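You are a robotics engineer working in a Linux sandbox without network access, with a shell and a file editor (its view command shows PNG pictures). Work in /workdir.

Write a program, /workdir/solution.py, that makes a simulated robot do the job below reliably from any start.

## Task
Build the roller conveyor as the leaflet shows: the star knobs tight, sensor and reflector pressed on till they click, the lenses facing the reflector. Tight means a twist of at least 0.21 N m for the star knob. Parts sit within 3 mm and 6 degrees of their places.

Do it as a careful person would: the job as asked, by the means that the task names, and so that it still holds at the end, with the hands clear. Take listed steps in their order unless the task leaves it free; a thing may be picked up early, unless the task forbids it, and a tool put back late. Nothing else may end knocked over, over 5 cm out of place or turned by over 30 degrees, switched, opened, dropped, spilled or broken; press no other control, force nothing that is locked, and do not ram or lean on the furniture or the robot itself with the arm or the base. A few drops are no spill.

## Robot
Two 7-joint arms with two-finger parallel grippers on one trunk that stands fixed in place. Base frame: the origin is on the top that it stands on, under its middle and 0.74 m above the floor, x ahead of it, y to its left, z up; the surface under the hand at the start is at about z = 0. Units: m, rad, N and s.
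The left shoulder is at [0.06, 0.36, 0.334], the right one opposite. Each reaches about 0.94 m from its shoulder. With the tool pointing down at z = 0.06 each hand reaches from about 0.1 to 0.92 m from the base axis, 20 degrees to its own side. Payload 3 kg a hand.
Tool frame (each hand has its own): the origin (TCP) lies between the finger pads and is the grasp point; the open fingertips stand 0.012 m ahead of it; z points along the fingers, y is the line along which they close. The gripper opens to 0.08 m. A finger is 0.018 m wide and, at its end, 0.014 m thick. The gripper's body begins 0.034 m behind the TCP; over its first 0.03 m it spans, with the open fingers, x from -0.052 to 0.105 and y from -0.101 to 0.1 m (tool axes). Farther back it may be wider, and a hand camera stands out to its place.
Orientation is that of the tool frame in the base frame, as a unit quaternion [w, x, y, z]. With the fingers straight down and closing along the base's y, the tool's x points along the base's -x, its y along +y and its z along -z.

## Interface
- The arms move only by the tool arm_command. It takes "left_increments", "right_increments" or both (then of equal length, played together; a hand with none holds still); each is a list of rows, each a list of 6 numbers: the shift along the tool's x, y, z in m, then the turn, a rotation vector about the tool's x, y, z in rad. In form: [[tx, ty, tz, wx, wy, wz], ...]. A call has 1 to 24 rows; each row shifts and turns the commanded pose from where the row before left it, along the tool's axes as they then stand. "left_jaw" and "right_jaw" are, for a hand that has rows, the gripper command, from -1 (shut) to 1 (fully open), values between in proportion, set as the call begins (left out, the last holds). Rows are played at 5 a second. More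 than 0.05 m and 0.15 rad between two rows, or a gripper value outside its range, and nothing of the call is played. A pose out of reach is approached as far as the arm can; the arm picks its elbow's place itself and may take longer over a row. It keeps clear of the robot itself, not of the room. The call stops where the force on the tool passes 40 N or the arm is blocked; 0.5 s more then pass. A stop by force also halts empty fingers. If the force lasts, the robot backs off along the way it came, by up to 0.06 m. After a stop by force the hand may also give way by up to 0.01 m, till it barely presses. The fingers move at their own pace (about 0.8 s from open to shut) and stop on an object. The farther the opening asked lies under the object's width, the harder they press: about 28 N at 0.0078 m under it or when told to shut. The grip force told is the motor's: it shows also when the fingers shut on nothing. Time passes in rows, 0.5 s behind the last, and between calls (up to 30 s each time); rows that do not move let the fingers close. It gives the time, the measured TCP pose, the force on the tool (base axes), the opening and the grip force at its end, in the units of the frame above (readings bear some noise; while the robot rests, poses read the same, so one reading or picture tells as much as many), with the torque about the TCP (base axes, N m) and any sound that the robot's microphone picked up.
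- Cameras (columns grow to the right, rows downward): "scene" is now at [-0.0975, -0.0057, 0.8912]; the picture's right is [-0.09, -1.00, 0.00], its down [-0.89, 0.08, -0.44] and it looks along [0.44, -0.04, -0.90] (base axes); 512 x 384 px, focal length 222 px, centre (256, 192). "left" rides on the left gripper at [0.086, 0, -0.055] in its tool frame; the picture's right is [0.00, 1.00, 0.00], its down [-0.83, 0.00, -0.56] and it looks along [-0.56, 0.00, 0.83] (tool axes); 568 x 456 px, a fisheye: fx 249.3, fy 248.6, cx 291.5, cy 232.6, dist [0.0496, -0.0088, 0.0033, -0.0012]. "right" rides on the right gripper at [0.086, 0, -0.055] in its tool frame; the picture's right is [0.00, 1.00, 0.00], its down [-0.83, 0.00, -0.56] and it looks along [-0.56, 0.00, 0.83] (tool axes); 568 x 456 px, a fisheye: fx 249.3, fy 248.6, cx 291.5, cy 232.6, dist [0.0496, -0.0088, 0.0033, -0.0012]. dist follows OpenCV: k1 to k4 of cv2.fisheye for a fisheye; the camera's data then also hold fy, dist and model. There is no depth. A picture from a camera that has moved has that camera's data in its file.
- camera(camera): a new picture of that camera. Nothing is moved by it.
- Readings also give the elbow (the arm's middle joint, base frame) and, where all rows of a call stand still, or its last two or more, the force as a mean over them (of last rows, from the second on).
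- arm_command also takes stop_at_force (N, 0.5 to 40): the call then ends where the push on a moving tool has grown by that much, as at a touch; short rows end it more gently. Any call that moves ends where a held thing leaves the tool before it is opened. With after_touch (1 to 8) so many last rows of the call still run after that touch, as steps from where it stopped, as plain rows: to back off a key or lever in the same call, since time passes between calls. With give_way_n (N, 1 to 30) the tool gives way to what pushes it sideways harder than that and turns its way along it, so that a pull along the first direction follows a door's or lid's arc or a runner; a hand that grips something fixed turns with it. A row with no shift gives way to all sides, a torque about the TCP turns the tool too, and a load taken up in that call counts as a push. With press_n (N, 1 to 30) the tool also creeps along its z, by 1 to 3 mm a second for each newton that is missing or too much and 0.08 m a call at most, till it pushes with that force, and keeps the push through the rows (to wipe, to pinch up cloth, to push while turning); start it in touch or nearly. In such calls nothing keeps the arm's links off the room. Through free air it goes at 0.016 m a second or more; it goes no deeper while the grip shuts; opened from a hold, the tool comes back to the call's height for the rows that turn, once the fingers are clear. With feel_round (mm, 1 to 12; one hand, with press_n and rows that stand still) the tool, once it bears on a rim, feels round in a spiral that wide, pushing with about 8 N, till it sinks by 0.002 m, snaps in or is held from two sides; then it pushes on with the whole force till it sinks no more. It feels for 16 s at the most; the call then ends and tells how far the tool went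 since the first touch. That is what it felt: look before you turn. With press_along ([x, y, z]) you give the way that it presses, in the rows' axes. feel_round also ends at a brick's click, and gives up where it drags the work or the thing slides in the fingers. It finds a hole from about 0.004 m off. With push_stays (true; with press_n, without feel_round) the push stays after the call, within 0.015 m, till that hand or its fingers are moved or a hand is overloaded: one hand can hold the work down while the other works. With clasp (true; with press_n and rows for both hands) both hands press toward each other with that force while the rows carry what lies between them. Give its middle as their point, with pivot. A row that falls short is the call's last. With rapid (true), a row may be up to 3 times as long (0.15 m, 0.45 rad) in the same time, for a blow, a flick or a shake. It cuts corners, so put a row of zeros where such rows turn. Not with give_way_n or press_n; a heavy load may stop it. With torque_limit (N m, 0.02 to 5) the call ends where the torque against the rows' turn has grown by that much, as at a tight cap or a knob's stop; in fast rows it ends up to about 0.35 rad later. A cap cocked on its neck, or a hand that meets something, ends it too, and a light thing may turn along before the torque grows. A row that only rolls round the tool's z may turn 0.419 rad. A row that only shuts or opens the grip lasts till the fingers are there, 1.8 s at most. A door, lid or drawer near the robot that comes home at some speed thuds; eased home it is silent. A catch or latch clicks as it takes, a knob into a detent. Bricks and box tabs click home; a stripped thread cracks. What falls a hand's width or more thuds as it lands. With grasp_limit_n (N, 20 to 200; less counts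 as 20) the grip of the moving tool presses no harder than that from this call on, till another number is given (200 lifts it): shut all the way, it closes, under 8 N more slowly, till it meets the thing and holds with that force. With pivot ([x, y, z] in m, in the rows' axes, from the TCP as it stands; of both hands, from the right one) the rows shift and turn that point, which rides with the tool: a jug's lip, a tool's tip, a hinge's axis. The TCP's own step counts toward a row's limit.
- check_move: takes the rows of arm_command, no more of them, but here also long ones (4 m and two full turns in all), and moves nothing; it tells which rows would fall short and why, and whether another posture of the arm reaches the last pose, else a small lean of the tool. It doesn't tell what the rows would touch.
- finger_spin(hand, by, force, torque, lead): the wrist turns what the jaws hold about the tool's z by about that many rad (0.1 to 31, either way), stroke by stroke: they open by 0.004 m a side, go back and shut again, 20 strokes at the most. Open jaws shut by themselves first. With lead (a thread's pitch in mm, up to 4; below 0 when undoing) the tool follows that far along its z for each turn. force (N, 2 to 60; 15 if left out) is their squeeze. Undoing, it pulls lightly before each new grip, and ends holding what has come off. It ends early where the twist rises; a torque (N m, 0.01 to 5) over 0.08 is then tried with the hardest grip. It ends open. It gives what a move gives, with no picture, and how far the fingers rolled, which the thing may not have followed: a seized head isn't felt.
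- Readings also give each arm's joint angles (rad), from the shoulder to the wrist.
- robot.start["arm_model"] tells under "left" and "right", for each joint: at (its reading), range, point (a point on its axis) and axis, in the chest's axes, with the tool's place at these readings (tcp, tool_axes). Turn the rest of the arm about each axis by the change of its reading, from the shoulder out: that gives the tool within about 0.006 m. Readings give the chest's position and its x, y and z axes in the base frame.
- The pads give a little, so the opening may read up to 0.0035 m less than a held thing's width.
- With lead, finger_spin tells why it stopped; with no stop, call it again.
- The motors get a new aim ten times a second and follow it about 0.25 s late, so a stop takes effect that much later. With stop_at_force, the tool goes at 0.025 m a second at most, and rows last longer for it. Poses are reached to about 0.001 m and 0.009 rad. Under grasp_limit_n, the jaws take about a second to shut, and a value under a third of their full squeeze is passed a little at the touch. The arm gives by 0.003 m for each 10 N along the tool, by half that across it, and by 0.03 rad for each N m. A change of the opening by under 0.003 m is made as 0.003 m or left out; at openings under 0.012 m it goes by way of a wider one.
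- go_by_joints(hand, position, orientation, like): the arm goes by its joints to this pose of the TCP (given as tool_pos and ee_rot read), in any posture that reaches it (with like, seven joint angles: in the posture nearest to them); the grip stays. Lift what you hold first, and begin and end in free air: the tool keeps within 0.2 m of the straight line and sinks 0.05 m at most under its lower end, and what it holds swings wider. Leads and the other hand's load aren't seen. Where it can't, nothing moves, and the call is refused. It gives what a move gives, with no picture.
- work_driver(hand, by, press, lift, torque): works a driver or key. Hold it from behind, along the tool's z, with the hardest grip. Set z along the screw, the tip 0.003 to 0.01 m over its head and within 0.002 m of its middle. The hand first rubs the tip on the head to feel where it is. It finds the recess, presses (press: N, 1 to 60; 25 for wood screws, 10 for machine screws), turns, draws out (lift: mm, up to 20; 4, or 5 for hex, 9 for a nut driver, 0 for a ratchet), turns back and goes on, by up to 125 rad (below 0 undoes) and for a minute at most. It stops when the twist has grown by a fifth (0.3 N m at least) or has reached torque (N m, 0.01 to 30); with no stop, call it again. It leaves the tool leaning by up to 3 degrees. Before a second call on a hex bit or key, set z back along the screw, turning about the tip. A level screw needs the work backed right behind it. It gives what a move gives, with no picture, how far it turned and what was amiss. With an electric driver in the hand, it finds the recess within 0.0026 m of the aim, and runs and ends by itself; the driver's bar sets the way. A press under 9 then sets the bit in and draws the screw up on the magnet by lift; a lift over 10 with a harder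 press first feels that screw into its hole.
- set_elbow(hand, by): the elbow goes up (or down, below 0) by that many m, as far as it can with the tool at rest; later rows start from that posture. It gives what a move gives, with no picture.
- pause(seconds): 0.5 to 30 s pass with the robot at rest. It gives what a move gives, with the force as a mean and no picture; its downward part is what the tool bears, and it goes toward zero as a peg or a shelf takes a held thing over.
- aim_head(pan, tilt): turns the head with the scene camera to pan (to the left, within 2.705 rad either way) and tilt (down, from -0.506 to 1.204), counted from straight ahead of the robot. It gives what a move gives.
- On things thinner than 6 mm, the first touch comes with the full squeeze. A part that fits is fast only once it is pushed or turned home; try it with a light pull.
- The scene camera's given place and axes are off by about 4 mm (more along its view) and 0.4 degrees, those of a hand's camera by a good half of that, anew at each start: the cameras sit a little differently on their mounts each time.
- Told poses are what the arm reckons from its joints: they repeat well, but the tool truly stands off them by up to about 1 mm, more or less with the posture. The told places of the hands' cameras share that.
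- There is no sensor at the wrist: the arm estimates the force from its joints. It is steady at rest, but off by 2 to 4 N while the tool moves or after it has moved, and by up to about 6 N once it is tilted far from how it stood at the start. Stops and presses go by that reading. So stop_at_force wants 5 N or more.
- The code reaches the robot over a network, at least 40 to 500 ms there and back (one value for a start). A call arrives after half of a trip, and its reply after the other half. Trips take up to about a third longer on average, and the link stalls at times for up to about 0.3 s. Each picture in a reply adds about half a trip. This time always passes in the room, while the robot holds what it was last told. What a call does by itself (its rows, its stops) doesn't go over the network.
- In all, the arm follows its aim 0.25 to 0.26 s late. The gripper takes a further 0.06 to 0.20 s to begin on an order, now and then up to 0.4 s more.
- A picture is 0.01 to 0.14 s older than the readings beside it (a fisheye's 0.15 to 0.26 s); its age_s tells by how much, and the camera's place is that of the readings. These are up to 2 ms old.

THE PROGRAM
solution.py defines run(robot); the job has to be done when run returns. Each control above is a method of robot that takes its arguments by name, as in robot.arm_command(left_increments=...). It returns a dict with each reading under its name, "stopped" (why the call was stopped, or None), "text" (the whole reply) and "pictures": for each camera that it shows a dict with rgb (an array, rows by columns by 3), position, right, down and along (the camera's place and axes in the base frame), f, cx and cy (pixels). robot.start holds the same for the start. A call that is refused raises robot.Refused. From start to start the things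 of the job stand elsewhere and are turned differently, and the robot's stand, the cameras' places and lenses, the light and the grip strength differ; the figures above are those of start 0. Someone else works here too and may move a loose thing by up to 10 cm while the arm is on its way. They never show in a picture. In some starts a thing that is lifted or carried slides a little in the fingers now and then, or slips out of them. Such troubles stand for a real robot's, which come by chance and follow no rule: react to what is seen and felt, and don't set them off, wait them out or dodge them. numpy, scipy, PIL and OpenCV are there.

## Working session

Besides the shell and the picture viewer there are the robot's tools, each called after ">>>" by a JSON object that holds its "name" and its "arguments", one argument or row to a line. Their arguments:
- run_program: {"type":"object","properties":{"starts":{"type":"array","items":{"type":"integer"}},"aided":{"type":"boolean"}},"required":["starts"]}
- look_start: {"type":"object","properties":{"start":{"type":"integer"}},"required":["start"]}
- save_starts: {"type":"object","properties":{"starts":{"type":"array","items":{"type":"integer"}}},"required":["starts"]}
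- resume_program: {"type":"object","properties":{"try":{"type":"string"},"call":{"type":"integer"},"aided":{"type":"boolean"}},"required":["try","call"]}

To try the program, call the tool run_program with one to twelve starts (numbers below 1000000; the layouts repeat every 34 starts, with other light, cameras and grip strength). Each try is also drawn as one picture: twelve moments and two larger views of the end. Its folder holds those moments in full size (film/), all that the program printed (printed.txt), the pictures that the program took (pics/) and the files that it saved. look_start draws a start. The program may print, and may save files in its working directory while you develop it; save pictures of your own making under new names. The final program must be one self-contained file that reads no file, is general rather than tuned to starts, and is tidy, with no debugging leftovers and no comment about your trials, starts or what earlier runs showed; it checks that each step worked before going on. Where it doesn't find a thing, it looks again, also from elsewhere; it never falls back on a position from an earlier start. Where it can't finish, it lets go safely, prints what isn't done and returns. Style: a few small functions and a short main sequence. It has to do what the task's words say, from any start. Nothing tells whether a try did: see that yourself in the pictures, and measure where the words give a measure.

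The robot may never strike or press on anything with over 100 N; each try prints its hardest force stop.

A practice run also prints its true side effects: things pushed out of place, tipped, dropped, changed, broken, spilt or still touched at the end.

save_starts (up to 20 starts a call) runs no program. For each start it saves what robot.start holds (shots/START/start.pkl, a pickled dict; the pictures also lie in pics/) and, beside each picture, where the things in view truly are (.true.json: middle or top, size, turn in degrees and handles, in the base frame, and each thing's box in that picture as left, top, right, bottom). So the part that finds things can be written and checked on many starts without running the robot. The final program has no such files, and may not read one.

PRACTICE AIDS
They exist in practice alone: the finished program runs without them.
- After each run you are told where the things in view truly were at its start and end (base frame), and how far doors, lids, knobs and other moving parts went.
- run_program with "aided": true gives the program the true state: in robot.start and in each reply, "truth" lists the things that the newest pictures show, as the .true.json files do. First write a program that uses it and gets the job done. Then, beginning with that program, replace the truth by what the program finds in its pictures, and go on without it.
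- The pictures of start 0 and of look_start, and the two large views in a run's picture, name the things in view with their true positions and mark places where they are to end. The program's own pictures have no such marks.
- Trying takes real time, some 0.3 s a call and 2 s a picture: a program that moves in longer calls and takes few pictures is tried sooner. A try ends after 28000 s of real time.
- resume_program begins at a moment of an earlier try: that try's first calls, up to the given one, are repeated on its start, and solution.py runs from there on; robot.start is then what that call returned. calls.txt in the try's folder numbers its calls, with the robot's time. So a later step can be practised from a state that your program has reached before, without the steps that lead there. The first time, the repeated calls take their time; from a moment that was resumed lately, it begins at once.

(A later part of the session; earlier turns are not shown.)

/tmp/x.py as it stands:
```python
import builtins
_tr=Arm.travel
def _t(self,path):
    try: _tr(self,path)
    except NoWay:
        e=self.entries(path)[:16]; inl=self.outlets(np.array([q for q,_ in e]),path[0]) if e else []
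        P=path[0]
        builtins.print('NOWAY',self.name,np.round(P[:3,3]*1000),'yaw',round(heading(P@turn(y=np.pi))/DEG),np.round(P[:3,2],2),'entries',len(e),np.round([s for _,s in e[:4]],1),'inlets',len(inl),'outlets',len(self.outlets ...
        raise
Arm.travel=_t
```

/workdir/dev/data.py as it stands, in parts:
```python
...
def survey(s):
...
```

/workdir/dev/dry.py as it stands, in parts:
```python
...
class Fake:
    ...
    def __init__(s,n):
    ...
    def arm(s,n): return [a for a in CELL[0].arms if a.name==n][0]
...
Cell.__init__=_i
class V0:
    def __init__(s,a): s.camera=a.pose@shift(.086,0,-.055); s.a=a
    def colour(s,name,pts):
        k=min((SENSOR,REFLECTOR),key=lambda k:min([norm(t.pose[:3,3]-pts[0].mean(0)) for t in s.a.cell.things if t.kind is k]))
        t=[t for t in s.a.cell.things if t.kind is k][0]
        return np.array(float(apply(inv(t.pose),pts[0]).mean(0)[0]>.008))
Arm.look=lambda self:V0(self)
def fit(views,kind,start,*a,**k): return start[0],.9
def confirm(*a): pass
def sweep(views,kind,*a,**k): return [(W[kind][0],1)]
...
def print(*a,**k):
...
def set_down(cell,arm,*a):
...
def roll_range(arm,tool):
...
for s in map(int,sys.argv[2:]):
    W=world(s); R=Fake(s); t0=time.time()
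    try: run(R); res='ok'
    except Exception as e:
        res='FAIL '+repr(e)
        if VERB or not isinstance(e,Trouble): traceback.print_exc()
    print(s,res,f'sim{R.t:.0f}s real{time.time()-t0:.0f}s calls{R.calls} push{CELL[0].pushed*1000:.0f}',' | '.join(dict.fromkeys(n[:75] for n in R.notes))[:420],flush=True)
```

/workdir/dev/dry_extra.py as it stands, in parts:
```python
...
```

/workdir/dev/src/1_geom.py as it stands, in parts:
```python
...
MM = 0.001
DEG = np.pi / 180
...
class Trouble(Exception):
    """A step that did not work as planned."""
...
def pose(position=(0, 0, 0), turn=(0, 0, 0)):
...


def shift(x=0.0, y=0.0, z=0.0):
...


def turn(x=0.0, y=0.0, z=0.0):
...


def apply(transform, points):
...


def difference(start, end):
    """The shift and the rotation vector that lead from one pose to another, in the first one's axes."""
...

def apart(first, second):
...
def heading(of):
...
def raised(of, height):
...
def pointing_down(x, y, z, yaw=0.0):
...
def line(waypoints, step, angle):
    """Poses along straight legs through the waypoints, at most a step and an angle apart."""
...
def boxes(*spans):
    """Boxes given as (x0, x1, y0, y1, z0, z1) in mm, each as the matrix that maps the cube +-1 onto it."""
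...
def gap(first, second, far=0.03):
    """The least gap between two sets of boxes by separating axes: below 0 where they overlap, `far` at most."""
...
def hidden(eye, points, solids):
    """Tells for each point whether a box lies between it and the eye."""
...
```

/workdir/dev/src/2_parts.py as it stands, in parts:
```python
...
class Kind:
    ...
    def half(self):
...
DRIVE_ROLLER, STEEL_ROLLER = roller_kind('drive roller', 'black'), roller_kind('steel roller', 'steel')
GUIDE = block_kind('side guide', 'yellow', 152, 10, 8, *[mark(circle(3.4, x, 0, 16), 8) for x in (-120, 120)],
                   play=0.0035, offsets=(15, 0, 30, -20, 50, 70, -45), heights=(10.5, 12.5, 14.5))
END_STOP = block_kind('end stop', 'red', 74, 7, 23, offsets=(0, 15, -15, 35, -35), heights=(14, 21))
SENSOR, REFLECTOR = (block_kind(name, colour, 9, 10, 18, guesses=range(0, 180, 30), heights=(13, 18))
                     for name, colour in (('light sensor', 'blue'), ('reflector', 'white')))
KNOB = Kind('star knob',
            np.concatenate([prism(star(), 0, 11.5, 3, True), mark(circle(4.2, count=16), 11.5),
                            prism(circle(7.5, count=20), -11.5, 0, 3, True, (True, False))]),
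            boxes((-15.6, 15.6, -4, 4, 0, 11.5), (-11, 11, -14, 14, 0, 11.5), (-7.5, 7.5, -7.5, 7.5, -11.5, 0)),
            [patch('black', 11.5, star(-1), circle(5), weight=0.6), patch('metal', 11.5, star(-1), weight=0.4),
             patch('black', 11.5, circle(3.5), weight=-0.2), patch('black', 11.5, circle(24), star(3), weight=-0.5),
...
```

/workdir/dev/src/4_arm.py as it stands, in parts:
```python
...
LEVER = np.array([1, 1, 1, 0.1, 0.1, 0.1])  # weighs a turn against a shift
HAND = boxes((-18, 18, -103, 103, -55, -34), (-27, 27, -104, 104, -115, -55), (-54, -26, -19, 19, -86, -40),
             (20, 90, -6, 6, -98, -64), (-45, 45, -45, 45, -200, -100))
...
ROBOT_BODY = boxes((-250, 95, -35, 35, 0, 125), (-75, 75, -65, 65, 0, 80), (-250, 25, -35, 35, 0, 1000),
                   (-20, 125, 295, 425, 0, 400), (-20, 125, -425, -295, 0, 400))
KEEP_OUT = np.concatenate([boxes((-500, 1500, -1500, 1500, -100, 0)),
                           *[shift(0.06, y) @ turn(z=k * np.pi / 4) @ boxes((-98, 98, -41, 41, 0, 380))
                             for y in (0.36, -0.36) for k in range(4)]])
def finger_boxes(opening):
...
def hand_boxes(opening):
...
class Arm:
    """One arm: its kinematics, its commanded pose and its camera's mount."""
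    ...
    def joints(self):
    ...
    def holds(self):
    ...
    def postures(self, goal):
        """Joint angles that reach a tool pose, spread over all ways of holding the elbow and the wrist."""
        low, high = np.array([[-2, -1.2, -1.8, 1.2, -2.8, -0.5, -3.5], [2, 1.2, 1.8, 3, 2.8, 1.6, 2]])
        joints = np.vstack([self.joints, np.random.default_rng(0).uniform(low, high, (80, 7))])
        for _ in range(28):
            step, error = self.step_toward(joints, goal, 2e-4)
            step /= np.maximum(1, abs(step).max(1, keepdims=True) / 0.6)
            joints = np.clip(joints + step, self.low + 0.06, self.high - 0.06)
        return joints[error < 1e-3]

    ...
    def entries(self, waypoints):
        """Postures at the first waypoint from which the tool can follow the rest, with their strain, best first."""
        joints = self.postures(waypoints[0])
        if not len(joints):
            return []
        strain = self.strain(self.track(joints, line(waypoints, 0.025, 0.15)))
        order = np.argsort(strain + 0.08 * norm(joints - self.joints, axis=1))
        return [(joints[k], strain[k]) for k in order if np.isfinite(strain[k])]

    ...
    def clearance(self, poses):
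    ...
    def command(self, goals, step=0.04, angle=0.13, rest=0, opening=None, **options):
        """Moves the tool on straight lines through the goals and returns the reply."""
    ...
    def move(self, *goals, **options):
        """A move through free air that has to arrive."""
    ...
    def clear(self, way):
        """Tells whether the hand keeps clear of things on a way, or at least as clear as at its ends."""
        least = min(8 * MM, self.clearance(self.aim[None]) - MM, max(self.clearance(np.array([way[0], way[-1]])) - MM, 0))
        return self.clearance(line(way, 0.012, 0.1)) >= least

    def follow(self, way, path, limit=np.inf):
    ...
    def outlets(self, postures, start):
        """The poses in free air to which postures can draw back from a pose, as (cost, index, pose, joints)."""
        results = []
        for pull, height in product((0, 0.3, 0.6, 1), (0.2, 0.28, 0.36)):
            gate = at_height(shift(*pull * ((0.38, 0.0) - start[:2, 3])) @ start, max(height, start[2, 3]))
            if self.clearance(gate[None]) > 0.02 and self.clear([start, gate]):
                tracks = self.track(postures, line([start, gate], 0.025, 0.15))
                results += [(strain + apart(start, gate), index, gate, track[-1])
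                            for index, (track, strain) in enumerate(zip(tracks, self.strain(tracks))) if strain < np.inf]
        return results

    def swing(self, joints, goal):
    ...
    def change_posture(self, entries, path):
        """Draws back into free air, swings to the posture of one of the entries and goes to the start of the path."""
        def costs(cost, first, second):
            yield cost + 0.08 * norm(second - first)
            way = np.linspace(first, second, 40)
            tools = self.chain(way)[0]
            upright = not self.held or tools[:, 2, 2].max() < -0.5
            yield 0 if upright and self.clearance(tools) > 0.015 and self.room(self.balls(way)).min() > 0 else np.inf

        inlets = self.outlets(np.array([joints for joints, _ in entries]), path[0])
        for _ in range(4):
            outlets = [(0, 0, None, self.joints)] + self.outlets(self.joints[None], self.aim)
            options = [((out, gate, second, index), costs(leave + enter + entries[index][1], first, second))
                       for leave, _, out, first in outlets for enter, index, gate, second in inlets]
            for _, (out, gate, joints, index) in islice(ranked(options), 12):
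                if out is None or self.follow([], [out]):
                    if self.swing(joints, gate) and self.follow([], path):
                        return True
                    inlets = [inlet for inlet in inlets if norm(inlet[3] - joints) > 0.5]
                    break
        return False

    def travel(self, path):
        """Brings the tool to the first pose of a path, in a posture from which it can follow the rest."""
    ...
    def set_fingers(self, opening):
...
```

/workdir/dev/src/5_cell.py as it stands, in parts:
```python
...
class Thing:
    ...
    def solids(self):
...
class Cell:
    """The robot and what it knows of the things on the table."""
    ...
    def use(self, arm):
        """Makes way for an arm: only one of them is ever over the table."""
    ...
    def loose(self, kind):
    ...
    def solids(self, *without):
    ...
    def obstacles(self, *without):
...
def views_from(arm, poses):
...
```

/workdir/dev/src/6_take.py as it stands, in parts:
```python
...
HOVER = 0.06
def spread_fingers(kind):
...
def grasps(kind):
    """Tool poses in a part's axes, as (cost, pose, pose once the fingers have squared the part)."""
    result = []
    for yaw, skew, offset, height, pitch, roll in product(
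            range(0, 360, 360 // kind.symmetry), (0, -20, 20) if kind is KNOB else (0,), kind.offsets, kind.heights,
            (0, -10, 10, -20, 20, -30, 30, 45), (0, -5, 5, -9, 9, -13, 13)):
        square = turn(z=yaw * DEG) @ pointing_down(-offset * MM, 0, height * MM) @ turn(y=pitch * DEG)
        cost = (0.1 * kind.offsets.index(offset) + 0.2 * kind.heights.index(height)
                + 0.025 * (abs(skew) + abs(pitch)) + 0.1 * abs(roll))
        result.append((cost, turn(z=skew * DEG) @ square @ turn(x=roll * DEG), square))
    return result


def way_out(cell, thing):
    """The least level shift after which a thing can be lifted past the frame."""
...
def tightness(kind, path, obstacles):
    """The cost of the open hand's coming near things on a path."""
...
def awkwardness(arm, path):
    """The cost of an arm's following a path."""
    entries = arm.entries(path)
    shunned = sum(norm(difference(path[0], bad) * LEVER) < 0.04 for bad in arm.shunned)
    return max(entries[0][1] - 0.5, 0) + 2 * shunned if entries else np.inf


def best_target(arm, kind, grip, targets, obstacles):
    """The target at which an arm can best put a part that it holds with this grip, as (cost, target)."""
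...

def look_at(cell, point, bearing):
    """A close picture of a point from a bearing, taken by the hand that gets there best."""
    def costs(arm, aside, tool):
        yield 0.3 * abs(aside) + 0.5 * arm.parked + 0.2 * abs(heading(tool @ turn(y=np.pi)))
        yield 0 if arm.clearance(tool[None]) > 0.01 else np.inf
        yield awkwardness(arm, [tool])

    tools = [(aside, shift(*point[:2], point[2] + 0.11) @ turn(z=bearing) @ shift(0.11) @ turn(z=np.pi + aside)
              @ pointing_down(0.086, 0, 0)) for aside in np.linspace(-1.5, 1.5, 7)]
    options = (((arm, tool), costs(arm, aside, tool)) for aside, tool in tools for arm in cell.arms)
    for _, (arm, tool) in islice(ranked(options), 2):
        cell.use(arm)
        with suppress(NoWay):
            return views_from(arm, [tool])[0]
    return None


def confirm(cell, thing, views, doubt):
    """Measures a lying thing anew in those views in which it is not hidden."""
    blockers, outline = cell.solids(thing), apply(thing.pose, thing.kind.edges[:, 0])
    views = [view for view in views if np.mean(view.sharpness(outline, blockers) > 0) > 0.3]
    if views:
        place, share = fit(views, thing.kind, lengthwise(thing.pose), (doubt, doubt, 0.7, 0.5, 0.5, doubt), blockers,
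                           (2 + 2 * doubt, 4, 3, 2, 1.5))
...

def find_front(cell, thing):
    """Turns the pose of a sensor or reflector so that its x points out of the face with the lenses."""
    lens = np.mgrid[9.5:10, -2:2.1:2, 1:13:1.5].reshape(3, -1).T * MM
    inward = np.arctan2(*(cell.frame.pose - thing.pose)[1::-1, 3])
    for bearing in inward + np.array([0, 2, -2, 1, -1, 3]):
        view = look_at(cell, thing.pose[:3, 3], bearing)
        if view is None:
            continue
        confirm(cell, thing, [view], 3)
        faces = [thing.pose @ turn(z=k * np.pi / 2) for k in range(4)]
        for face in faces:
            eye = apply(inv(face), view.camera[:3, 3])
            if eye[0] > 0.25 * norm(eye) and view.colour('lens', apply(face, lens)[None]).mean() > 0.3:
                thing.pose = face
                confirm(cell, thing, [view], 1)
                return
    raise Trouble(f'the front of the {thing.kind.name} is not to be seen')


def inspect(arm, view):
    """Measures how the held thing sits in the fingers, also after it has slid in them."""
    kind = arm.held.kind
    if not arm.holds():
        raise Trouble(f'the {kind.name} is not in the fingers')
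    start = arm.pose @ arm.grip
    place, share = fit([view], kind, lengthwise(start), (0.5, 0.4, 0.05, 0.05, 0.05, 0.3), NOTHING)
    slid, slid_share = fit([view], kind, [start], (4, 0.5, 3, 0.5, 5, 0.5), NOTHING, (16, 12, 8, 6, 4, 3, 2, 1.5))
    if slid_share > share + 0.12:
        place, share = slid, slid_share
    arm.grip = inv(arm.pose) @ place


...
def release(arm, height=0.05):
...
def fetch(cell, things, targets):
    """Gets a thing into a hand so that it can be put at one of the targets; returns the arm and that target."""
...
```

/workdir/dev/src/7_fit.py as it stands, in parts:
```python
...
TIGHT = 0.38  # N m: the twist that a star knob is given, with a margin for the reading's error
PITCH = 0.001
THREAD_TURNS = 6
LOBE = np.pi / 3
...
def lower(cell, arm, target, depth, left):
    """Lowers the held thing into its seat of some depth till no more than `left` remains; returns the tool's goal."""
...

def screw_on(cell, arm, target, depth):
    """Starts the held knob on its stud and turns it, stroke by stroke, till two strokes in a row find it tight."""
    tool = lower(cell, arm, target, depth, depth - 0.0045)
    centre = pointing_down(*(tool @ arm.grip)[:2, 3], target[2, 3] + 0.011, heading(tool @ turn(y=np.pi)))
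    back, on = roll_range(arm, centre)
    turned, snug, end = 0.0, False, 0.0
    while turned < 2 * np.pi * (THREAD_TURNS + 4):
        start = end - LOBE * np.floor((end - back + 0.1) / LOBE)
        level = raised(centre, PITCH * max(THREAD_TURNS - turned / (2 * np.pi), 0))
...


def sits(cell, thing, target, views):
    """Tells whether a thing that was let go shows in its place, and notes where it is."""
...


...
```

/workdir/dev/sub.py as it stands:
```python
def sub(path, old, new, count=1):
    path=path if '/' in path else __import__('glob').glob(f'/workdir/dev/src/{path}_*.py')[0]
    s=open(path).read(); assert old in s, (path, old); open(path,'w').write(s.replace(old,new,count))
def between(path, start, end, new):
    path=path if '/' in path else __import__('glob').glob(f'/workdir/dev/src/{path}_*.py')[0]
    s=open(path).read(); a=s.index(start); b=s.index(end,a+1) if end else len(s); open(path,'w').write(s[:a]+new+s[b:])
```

```bash
cd /workdir; PYTHONPATH=dev python3 - <<'E'
from sub import *
sub('4','''        results = []
        for pull, height in product((0, 0.3, 0.6, 1)''','''        for pull, height in product((0, 0.3, 0.6, 1)''')
sub('4','''                results += [(strain + apart(start, gate), index, gate, track[-1])
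                            for index, (track, strain) in enumerate(zip(tracks, self.strain(tracks))) if strain < np.inf]
        return results
''','''                for index, strain in enumerate(self.strain(tracks)):
                    if strain < np.inf:
                        yield strain + apart(start, gate), index, gate, tracks[index, -1]
''')
sub('4','inlets = self.outlets(np.array([joints for joints, _ in entries]), path[0])','inlets = list(self.outlets(np.array([joints for joints, _ in entries]), path[0]))')
sub('4','outlets = [(0, 0, None, self.joints)] + self.outlets(self.joints[None], self.aim)','outlets = [(0, 0, None, self.joints), *self.outlets(self.joints[None], self.aim)]')
sub('4',"[[-2, -1.2, -1.8, 1.2, -2.8, -0.5, -3.5], [2, 1.2, 1.8, 3, 2.8, 1.6, 2]]","[[-2, -1.2, -1.8, 1.2, -2.2, -0.3, -3.5], [2, 1.2, 1.8, 3, 2.2, 1.6, 2]]")
sub('4',"return joints[error < 1e-3]","return joints[(error < 1e-3) & (abs(joints[:, 4]) < 2.3)]")
sub('6','''    return max(entries[0][1] - 0.5, 0) + 2 * shunned if entries else np.inf
''','''    if not entries or not any(arm.outlets(np.array([joints for joints, _ in entries[:16]]), path[0])):
        return np.inf
    return max(entries[0][1] - 0.5, 0) + 2 * shunned
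''')
sub('/tmp/x.py',"inl=self.outlets(np.array([q for q,_ in e]),path[0])","inl=list(self.outlets(np.array([q for q,_ in e]),path[0]))")
sub('/tmp/x.py',"len(self.outlets(self.joints[None],self.aim))","len(list(self.outlets(self.joints[None],self.aim)))")
E
cat >> /tmp/x.py <<'E'
_ch0=choose
def choose(cell,things,targets):
    try: return _ch0(cell,things,targets)
    except Trouble:
        import collections
        for thing in things:
            slide=way_out(cell,thing); obs=cell.obstacles(thing); C=collections.Counter(); good=[]
            names=[('KEEP',KEEP_OUT[1:]),('table',KEEP_OUT[:1]),('body',ROBOT_BODY)]+[(t.kind.name,t.solids) for t in cell.things if t is not thing]
            for cost,g,sq in grasps(thing.kind)[::3]:
                tool=thing.pose@g; path=[raised(tool,HOVER),tool,slide@tool,raised(slide@tool,HOVER)]
                if tightness(thing.kind,path,obs)<np.inf: good.append((tool,path)); C['free']+=1
            builtins.print('NOHAND',thing.kind.name,np.round(thing.pose[:2,3]*1000),round(heading(thing.pose)/DEG),'slide',slide[:2,3],dict(C),'near',[(n,round(gap(thing.solids,s,.2)*1000)) for n,s in names if gap(thing.solids,s,.2)<.09 and n!='table'])
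            for tool,path in good[::max(1,len(good)//5)][:6]:
                builtins.print('   yaw',round(heading(tool@turn(y=np.pi))/DEG),np.round(tool[:3,2],2),[(len(a.postures(path[0])),len(a.postures(tool)),len(a.entries(path))) for a in cell.arms])
        raise SystemExit
E
sed -i 's/    except Exception as e:/    except BaseException as e:/; s/if VERB or not isinstance(e,Trouble)/if VERB or not isinstance(e,(Trouble,SystemExit))/' dev/dry.py
export OMP_NUM_THREADS=1; (python3 dev/dry.py /tmp/x.py 0 5 7 25 > /tmp/dry0.txt 2>&1 &) ; python3 dev/dry.py /tmp/x.py 27 30 31 > /tmp/dry1.txt 2>&1; sleep 25; cat /tmp/dry0.txt /tmp/dry1.txt | cut -c1-260
```

```text
NOHAND end stop [ 207. -309.] 102 slide [0. 0.] {} near [('KEEP', 43), ('body', 70)]
0 FAIL SystemExit() sim580s real67s calls282 push0 LIMIT left [331.   89.  153.2][  90.  -155.9   -0. ]
NOHAND end stop [ 206. -314.] 96 slide [0. 0.] {} near [('KEEP', 41), ('body', 72)]
5 FAIL SystemExit() sim588s real56s calls285 push0 sensor[ 281 -403] r yaw-14 tilt[ 0 45] off[ 0. 18.] slide[0 0] room20.1 2s
NOHAND star knob [367. 149.] -92 slide [0. 0.] {} near [('frame', 9), ('side guide', 89)]
7 FAIL SystemExit() sim56s real5s calls18 push0 
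25 ok sim615s real62s calls309 push0 knob[170 291] r yaw131 tilt[  5 -30] off[ 0. 10.] slide[0 0] room1.5 5s | setdown[ 350 -350]
NOWAY right [483. -46. 126.] yaw 90 [-0.  0. -1.] entries 16 [0.1 0.1 0.1 0.1] inlets 192 outlets 0 clear 15 q [ 0.6  0.3  0.   2.3 -0.   0.6 -0.9]
NOWAY left [ 275. -403.  128.] yaw 63 [ 0.  0. -1.] entries 2 [3.8 3.9] inlets 4 outlets 12 clear 12 q [-2.3 -1.6 -1.4  0.8 -1.7  1.6 -3.6]
NOWAY left [ 275. -403.  128.] yaw 63 [ 0.  0. -1.] entries 2 [3.8 3.9] inlets 4 outlets 12 clear 12 q [-2.3 -1.6 -1.4  0.8 -1.7  1.6 -3.6]
NOWAY left [ 275. -403.  128.] yaw 63 [ 0.  0. -1.] entries 2 [3.8 3.9] inlets 4 outlets 12 clear 12 q [-2.3 -1.6 -1.4  0.8 -1.7  1.6 -3.6]
NOWAY left [ 275. -403.  128.] yaw 63 [ 0.  0. -1.] entries 2 [3.8 3.9] inlets 4 outlets 12 clear 12 q [-2.3 -1.6 -1.4  0.8 -1.7  1.6 -3.6]
27 ok sim571s real62s calls286 push0 roller[513 295] l yaw84 tilt[0 0] off[0. 4.] slide[0 0] room2.0 0s | !!far side guide: the right arm finds no way to [ 0.5 -0.   0.1] | setdown[ 350 -500] | knob[365 155] l yaw-93 tilt[0 0] off[ 0. 18.] slide[0 0] room1.8 4
NOHAND star knob [157. 292.] -108 slide [0. 0.] {} near [('KEEP', 1), ('body', 17), ('reflector', 40)]
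30 FAIL SystemExit() sim417s real63s calls207 push0 
NOHAND star knob [169. 306.] -128 slide [0. 0.] {} near [('KEEP', 3), ('body', 26)]
31 FAIL SystemExit() sim442s real53s calls217 push0 
```

```bash
cd /workdir; PYTHONPATH=dev python3 - <<'E'
from sub import *
sub('2',"offsets=(0, 15, -15, 35, -35), heights=(14, 21))","offsets=(0, 15, -15, 35, -35, 50, -50, 62, -62), heights=(14, 21))")
between('6','    for yaw, skew, offset','        square =','''    tilts = [*product((0, -10, 10, -20, 20, -30, 30), (0, -5, 5, -9, 9, -13, 13)), *product((-38, 45, 55), (0, -6, 6))]
    for yaw, skew, offset, height, (pitch, roll) in product(
            range(0, 360, 360 // kind.symmetry), (0, -10, 10, -20, 20, 28) if kind is KNOB else (0,),
            kind.offsets, kind.heights, tilts):
''')
sub('4',"""        least = min(8 * MM, self.clearance(self.aim[None]) - MM, max(self.clearance(np.array([way[0], way[-1]])) - MM, 0))
        return self.clearance(line(way, 0.012, 0.1)) >= least
""","""        now, ends = self.clearance(self.aim[None]), self.clearance(np.array([way[0], way[-1]]))
        return self.clearance(line(way, 0.012, 0.1)) >= min(8 * MM, now / 2, now - MM, max(ends / 2, 0))
""")
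sub('4',"Tells whether the hand keeps clear of things on a way, or at least as clear as at its ends.","Tells whether the hand keeps clear of things on a way, or where its ends are tight, not much tighter.")
sub('4',"for k in order if np.isfinite(strain[k])]","for k in order if strain[k] < 3.3]")
between('6','def look_at(','def confirm(','''def look_at(cell, point, bearing):
    """A close picture of a point from a bearing, taken by the hand that gets there best, or None."""
    def costs(arm, cost, tool):
        yield cost + 0.5 * arm.parked + 0.2 * abs(heading(tool @ turn(y=np.pi)))
        camera = tool @ arm.mount
        sight = apply(inv(camera), point)
        screens = np.concatenate([tool @ finger_boxes(arm.opening), tool @ HAND, ROBOT_BODY, cell.leaflet.solids])
        in_view = sight[2] > 0.62 * norm(sight) and not hidden(camera[:3, 3], point[None], screens)[0]
        yield 0 if in_view and arm.clearance(tool[None]) > 0.012 else np.inf
        yield awkwardness(arm, [tool])

    tools = [(0.3 * abs(aside) + abs(pitch) + 10 * (distance - 0.1),
              shift(*point) @ turn(z=bearing) @ shift(distance, 0, distance) @ pointing_down(0, 0, 0, np.pi + aside)
              @ turn(y=pitch) @ shift(-0.086, 0, 0.055))
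             for aside, pitch, distance in product(np.linspace(-1.5, 1.5, 7), (0, -0.4, 0.4), (0.11, 0.15))]
    for _, (arm, tool) in islice(ranked(((arm, tool), costs(arm, cost, tool)) for cost, tool in tools for arm in cell.arms), 2):
        cell.use(arm)
        with suppress(NoWay):
            return views_from(arm, [tool])[0]
    return None


''')
between('6','def find_front(','def inspect(','''def lens_showing(view, face):
    """How far the face of a sensor or reflector shows the lenses' colour; None if it is not well in view."""
    eye = apply(inv(face), view.camera[:3, 3])
    lens = np.mgrid[9.5:10, -2:2.1:2, 1:13:1.5].reshape(3, -1).T * MM
    return view.colour('lens', apply(face, lens)[None]).mean() if eye[0] > 0.25 * norm(eye) else None


def find_front(cell, thing):
    """Turns the pose of a sensor or reflector so that its x points out of the face with the lenses."""
    inward, views, unseen = np.arctan2(*(cell.frame.pose - thing.pose)[1::-1, 3]), [], {0, 1, 2, 3}
    for bearing in inward + np.array([0, 2, -2, 1, -1, 3]):
        view = look_at(cell, thing.pose[:3, 3], bearing)
        if view is None:
            continue
        views.append(view)
        confirm(cell, thing, [view], 3)
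        showing = {k: lens_showing(view, thing.pose @ turn(z=k * np.pi / 2)) for k in unseen}
        unseen = {k for k in unseen if (showing[k] or 0) > 0.3} or {k for k in unseen if showing[k] is None}
        if len(unseen) < 2:
            break
    if len(unseen) not in (1, 2):
        raise Trouble(f'the front of the {thing.kind.name} is not to be seen')
    faces = [thing.pose @ turn(z=k * np.pi / 2) for k in unseen]
    thing.pose = fit(views, thing.kind, faces, (1, 1, 0.5, 0.5, 0.5, 2), cell.solids(thing))[0]


''')
between('7','def screw_on(','def sits(','''def roll_open(arm, centre, start, end):
    """Lets a knob go and rolls the hand round it."""
    arm.set_fingers(spread_fingers(KNOB))
    arm.move(*[centre @ turn(z=angle) for angle in np.linspace(start, end, 3)], angle=0.4)


def screw_on(cell, arm, target, depth):
    """Starts the held knob on its stud and turns it, stroke by stroke, till two strokes in a row find it tight."""
    tool = lower(cell, arm, target, depth, depth - 0.0045)
    centre = pointing_down(*(tool @ arm.grip)[:2, 3], target[2, 3] + 0.011, heading(tool @ turn(y=np.pi)))
    back, on = roll_range(arm, centre)
    turned, snug, end = 0.0, False, 0.0
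    while turned < 2 * np.pi * (THREAD_TURNS + 4):
        start = end - LOBE * np.floor((end - back + 0.1) / LOBE)
        roll_open(arm, raised(centre, PITCH * max(THREAD_TURNS - turned / (2 * np.pi), 0)), end, start)
        arm.set_fingers(0)
        if not arm.holds():
            raise Trouble('the star knob has left its stud')
        before, goals = arm.pose, [arm.aim @ turn(z=share * (on - start)) for share in (0.5, 1)]
        stroke = partial(arm.press, 6) if turned < 2 * np.pi else arm.command
        stopped = stroke(goals, angle=0.08 if snug else 0.4, torque_limit=TIGHT)['stopped']
        end = start + (difference(before, arm.pose)[5] + 0.5) % (2 * np.pi) - 0.5
        if stopped and snug and end - start < 0.4:
            roll_open(arm, centre, end, end - LOBE * round(end / LOBE))
            arm.grip = inv(centre) @ shift(*centre[:2, 3], target[2, 3]) @ turn(z=heading(centre))
            return
        if end - start > 2:
            centre[:2, 3] = (before + arm.pose)[:2, 3] / 2
        turned, snug = turned + max(end - start, 0.1), bool(stopped)
    raise Trouble('the star knob does not get tight')


''')
sub('dev/dry.py',"class V0:\n    def __init__(s,a): s.camera=a.pose@shift(.086,0,-.055); s.a=a","class V0:\n    def __init__(s,a): s.camera=a.pose@a.mount; s.a=a")
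sub('dev/dry.py',"def fit(views,kind,start,*a,**k): return start[0],.9","def fit(views,kind,start,*a,**k): return min(start,key=lambda p:-p[0,:3]@W[kind][0][0,:3]) if kind in (SENSOR,REFLECTOR) else start[0],.9")
E
export OMP_NUM_THREADS=1; (python3 dev/dry.py /tmp/x.py 0 5 7 23 > /tmp/dry0.txt 2>&1 &) ; python3 dev/dry.py /tmp/x.py 27 30 31 > /tmp/dry1.txt 2>&1; sleep 5; cat /tmp/dry0.txt /tmp/dry1.txt | cut -c1-360
```

```text
0 ok sim631s real97s calls313 push0 knob[315 162] l yaw120 tilt[5 0] off[ 0. 14.] slide[0 0] room4.0 21s | knob[ 282 -390] l yaw7 tilt[0 0] off[ 0. 10.] slide[0 0] room9.5 23s | stop[ 207 -309] r yaw102 tilt[ 0 55] off[62. 14.] slide[0 0] room9.4 2s | setdown[ 350 -470]
5 ok sim623s real70s calls308 push0 sensor[ 281 -403] r yaw-14 tilt[ 0 45] off[ 0. 18.] slide[0 0] room20.1 2s | stop[ 206 -314] r yaw96 tilt[ 0 55] off[62. 14.] slide[0 0] room15.7 3s | setdown[200  10]
NOHAND star knob [367. 149.] -92 slide [0. 0.] {} near [('frame', 9), ('side guide', 89)]
7 FAIL SystemExit() sim56s real10s calls18 push0 
23 ok sim119s real11s calls61 push0 !!drive roller: there is no free spot for the star knob | !!Stopped: gave up on the drive roller. Not done: drive roller, steel rolle
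NOWAY right [483. -46. 126.] yaw 90 [-0.  0. -1.] entries 16 [0.1 0.1 0.1 0.1] inlets 192 outlets 0 clear 15 q [ 0.6  0.3  0.   2.3 -0.   0.6 -0.9]
NOHAND light sensor [ 180. -385.] 170 slide [0. 0.] {} near [('KEEP', 11), ('body', 44), ('end stop', 30)]
27 FAIL SystemExit() sim548s real64s calls269 push0 roller[513 295] l yaw84 tilt[0 0] off[0. 4.] slide[0 0] room2.0 1s | !!far side guide: the right arm finds no way to [ 0.5 -0.   0.1] | setdown[ 350 -500] | knob[365 155] l yaw-93 tilt[0 0] off[ 0. 18.] slide[0 0] room1.8 8s
30 ok sim601s real116s calls303 push0 knob[ 309 -293] l yaw-121 tilt[0 0] off[ 0. 10.] slide[0 0] room9.5 24s | knob[347 259] l yaw101 tilt[13  0] off[ 0. 18.] slide[0 0] room2.3 20s | knob[157 292] l yaw-38 tilt[ 6 55] off[ 0. 14.] slide[0 0] room1.2 11s | setdown[260 400] | reflector[223 340] l yaw-16 tilt[ 0 55] off[ 0. 18.] slide[0 0] room14.7 2s
NOHAND star knob [169. 306.] -128 slide [0. 0.] {} near [('KEEP', 3), ('body', 26)]
31 FAIL SystemExit() sim449s real65s calls219 push0 
```

```bash
cd /workdir; cat > /tmp/y.py <<'E'
import builtins
def run(robot):
    cell=Cell(robot); survey(cell); s=SEED
    kind,xy={7:(KNOB,(.367,.149)),31:(KNOB,(.169,.306)),27:(SENSOR,(.18,-.385)),23:(KNOB,(.39,.0))}[s]
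    thing=min(cell.loose(kind),key=lambda t:norm(t.pose[:2,3]-xy))
    if s in (31,27): cell.things=[t for t in cell.things if t is thing or t.kind not in (KNOB,GUIDE,STEEL_ROLLER,DRIVE_ROLLER)]
    builtins.print(s,thing.pose[:3,3]*1000,heading(thing.pose)/DEG,cell.frame.pose[:3,3]*1000,[(t.kind.name,np.round(t.pose[:2,3]*1000)) for t in cell.things if t is not thing and apart(t.pose,thing.pose)<.13])
    obs=cell.obstacles(thing); res=[]; H=hand_boxes(spread_fingers(kind))
    for cost,g,sq in grasps(kind):
        tool=thing.pose@g
        res.append((gap(tool@H,obs,.008),cost,tool,g))
    res.sort(key=lambda r:-r[0]+r[1]*1e-4)
    for room,cost,tool,g in res[:5]:
        hb=min(range(len(H)),key=lambda i:gap((tool@H)[i],obs)); ob=min(range(len(obs)),key=lambda i:gap((tool@H)[hb],obs[i:i+1]))
        path=[raised(tool,HOVER),tool]
        builtins.print(f'  room {room*1000:.1f} path {gap(line(path,.012,1)[:,None]@H,obs)*1000:.1f} yaw {heading(tool@turn(y=np.pi))/DEG:.0f}',np.round(tool[:3,2]*100),'z',round(tool[2,3]*1000),'hand box',hb,'vs',np.round(obs[ob][:3,3]*1000),[round(awkwardness(a,path),1) for a in cell.arms])
E
sed -i 's/    W=world(s); R=Fake(s)/    SEED=s; W=world(s); R=Fake(s)/' dev/dry.py; python3 dev/dry.py /tmp/y.py 7 31 27 23 | cut -c1-220
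```

```text
7 [367.  149.   11.5] -92.0 [407.  43.  60.] [('frame', array([407.,  43.]))]
  room 0.2 path 0.2 yaw 8 [ -3.  22. -97.] z 29 hand box 0 vs [407. 189.  11.] [np.float64(0.3), np.float64(0.9)]
  room 0.2 path 0.2 yaw -172 [ -3.  22. -97.] z 29 hand box 4 vs [407. 189.  11.] [np.float64(0.3), np.float64(1.0)]
  room 0.1 path 0.1 yaw 18 [ -7.  21. -97.] z 29 hand box 0 vs [407. 189.  11.] [np.float64(0.3), np.float64(0.9)]
  room 0.1 path 0.1 yaw -162 [ -7.  21. -97.] z 29 hand box 4 vs [407. 189.  11.] [np.float64(0.3), np.float64(0.9)]
  room -0.8 path -0.8 yaw -4 [  2.  22. -97.] z 29 hand box 8 vs [331.  43.  41.] [np.float64(0.3), np.float64(1.0)]
7 ok sim56s real2s calls18 push0 
31 [169.  306.   11.5] -128.0 [407.  43.  60.] []
  room -0.1 path -0.1 yaw -40 [-56.  60. -57.] z 26 hand box 13 vs [ 60. 360. 190.] [inf, inf]
  room -0.1 path -0.1 yaw -40 [-56.  60. -57.] z 29 hand box 13 vs [ 60. 360. 190.] [inf, inf]
  room -0.2 path -0.2 yaw -48 [-62.  54. -57.] z 26 hand box 13 vs [ 60. 360. 190.] [inf, inf]
  room -0.2 path -0.2 yaw -48 [-62.  54. -57.] z 29 hand box 13 vs [ 60. 360. 190.] [inf, inf]
  room -0.6 path -0.6 yaw -40 [-63.  53. -57.] z 22 hand box 13 vs [ 60. 360. 190.] [inf, inf]
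31 ok sim56s real2s calls18 push0 
27 [ 180. -385.   18.] 170.0 [407. -57.  60.] [('end stop', array([ 228., -376.]))]
  room 0.8 path 0.8 yaw 170 [-61.  11. -79.] z 36 hand box 10 vs [  60. -360.  190.] [inf, inf]
  room 0.7 path 0.7 yaw 170 [-61.  11. -79.] z 31 hand box 8 vs [ 228. -376.   23.] [inf, inf]
  room -0.3 path -0.3 yaw 170 [-58.  21. -78.] z 31 hand box 10 vs [  60. -360.  190.] [inf, inf]
  room -0.3 path -0.3 yaw 170 [-58.  21. -78.] z 36 hand box 10 vs [  60. -360.  190.] [inf, inf]
  room -1.5 path -1.5 yaw 170 [-62.   0. -78.] z 36 hand box 8 vs [ 228. -376.   23.] [np.float64(1.8), inf]
27 ok sim58s real1s calls20 push0 
23 [406.  -39.   11.5] -108.0 [407.  43.  60.] [('frame', array([407.,  43.]))]
  room 8.0 path 8.7 yaw -158 [  -0.   -0. -100.] z 29 hand box 8 vs [331.  43.  41.] [np.float64(0.7), np.float64(0.5)]
  room 8.0 path 8.8 yaw -20 [   0.   -0. -100.] z 26 hand box 10 vs [483.  43.  41.] [np.float64(0.7), np.float64(0.6)]
  room 8.0 path 8.7 yaw -158 [  -3.    8. -100.] z 26 hand box 10 vs [331.  43.  41.] [np.float64(0.7), np.float64(0.6)]
  room 8.0 path 9.0 yaw -20 [   0.   -0. -100.] z 29 hand box 10 vs [483.  43.  41.] [np.float64(0.7), np.float64(0.5)]
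  room 8.0 path 9.6 yaw -158 [  -3.    8. -100.] z 29 hand box 8 vs [483.  43.  41.] [np.float64(0.6), np.float64(0.6)]
23 ok sim57s real2s calls18 push0 
```

```bash
cd /workdir; PYTHONPATH=dev python3 - <<'E'
from sub import *
between('6','def set_down(','def fetch(','''def set_down(cell, arm):
    """Stands the held thing on a free spot of the table, where a hand gets at it well."""
    thing, kind = arm.held, arm.held.kind
    now, others = arm.pose @ arm.grip, cell.obstacles(thing)[1:]
    around = boxes((-45, 45, -45, 45, 0, 10), (-100, 100, -100, 100, 30, 100))

    def costs(spot):
        yield norm(difference(now, spot) * LEVER) + 10 * max(0.33 - np.hypot(spot[0, 3] - 0.06, abs(spot[1, 3]) - 0.36), 0)
        room = gap(spot @ kind.solids, others, 0.06)
        yield 20 * (0.06 - room) + (gap(spot @ around, others) < 0) if room > 0.02 else np.inf
        yield best_target(arm, kind, arm.grip, [spot], cell.obstacles(thing))[0]

    spots = [shift(x, y, kind.half[2]) @ turn(z=heading(now) + k * np.pi / 2)
             for x, y, k in product(np.arange(0.2, 0.63, 0.03), np.arange(-0.54, 0.55, 0.03), range(4))]
    for _, spot in islice(ranked((spot, costs(spot)) for spot in spots), 0, 12, 3):
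        tool = spot @ inv(arm.grip)
        with suppress(NoWay):
            arm.travel([raised(tool, 0.04), tool])
            arm.move(raised(tool, 0.008))
            arm.command([raised(tool, -1.5 * MM)], step=0.002, stop_at_force=6)
            release(arm)
            thing.pose = shift(*thing.pose[:2, 3], kind.half[2]) @ turn(z=heading(thing.pose))
            return
    raise Trouble(f'there is no free spot for the {kind.name}')


''')
E
cat >> /tmp/x.py <<'E'
_out=Arm.outlets
def _t2(self,path):
    try: _t(self,path)
    except NoWay:
        s=self.aim; builtins.print('  now',round(self.clearance(s[None])*1000,1),'up',[round(self.clearance(raised(s,h)[None])*1000,1) for h in (.01,.02,.03,.05,.08,.12)],'strain',self.strain(self.track(self.joints[None],line([s,raised(s,.12)],.02,.1))),np.round(self.joints,1)); raise
Arm.travel=_t2
E
export OMP_NUM_THREADS=1; (python3 dev/dry.py /tmp/x.py 23 > /tmp/dry0.txt 2>&1 &) ; python3 dev/dry.py /tmp/x.py 27 > /tmp/dry1.txt 2>&1; sleep 5; cat /tmp/dry0.txt /tmp/dry1.txt | cut -c1-260
```

```text
NOWAY right [483. -46. 126.] yaw 90 [-0.  0. -1.] entries 16 [0.1 0.1 0.1 0.1] inlets 192 outlets 0 clear 15 q [ 0.6  0.3  0.   2.3 -0.   0.6 -0.9]
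  now 4.6 up [np.float64(6.0), np.float64(6.0), np.float64(11.5), 30.0, 30.0, 30.0] strain [inf] [ 0.2  0.3  0.8  2.7 -0.7  0.3 -3. ]
NOWAY right [ 335. -539.   62.] yaw -2 [ 0. -0. -1.] entries 16 [0.5 0.6 0.6 0.8] inlets 56 outlets 0 clear 30 q [ 1.2 -0.3 -2.   2.8 -1.1  0.3  0.2]
  now 21.5 up [30.0, 30.0, 30.0, 30.0, 30.0, 30.0] strain [inf] [-0.1  0.1  1.3  2.7 -0.3  0.4 -3.3]
NOHAND light sensor [ 180. -385.] 170 slide [0. 0.] {} near [('KEEP', 11), ('body', 44), ('end stop', 30)]
27 FAIL SystemExit() sim552s real66s calls268 push0 roller[513 295] l yaw84 tilt[0 0] off[0. 4.] slide[0 0] room2.0 0s | !!far side guide: the right arm finds no way to [ 0.5 -0.   0.1] | setdown[ 470 -540] | knob[365 155] l yaw-93 tilt[0 0] off[ 0. 18.] slide
```

```bash
cd /workdir && ls dev dev/src runs && wc -l dev/src/*.py && cat dev/build.sh
```

```text
dev:
ba.pkl
ba.py
build.sh
cal.pkl
chk.py
crop.py
data.py
debug.py
dry.py
dry_extra.py
geo.py
kin.py
leaf.pkl
lg.sh
lib0.py
m_exp1.py
m_survey.py
mont.py
ov.py
src
sub.py

dev/src:
1_geom.py
2_parts.py
3_vision.py
4_arm.py
5_cell.py
6_take.py
7_fit.py
8_main.py

runs:
003_start0
004_start0
005_start0
006_start0
006_start3
007_start21
007_start25
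007_start27
007_start6
007_start7
007_start9
008_start0
008_start16
008_start5
008_start9
009_start25
009_start5
010_start25
010_start5
011_start5
012_start25
013_start25
014_start25
015_start5
016_start16
016_start25
016_start5
016_start9
017_start16
017_start25
017_start5
017_start9
018_start8
019_start16
019_start25
019_start5
019_start9
020_start8
  154 dev/src/1_geom.py
  174 dev/src/2_parts.py
  177 dev/src/3_vision.py
  286 dev/src/4_arm.py
  153 dev/src/5_cell.py
  266 dev/src/6_take.py
  150 dev/src/7_fit.py
   65 dev/src/8_main.py
 1425 total
#!/bin/bash
# usage: build.sh [extra files...]
cd /workdir; cat dev/src/[1-9]_*.py "$@" > solution.py; python3 -m py_compile solution.py && wc -l solution.py
```

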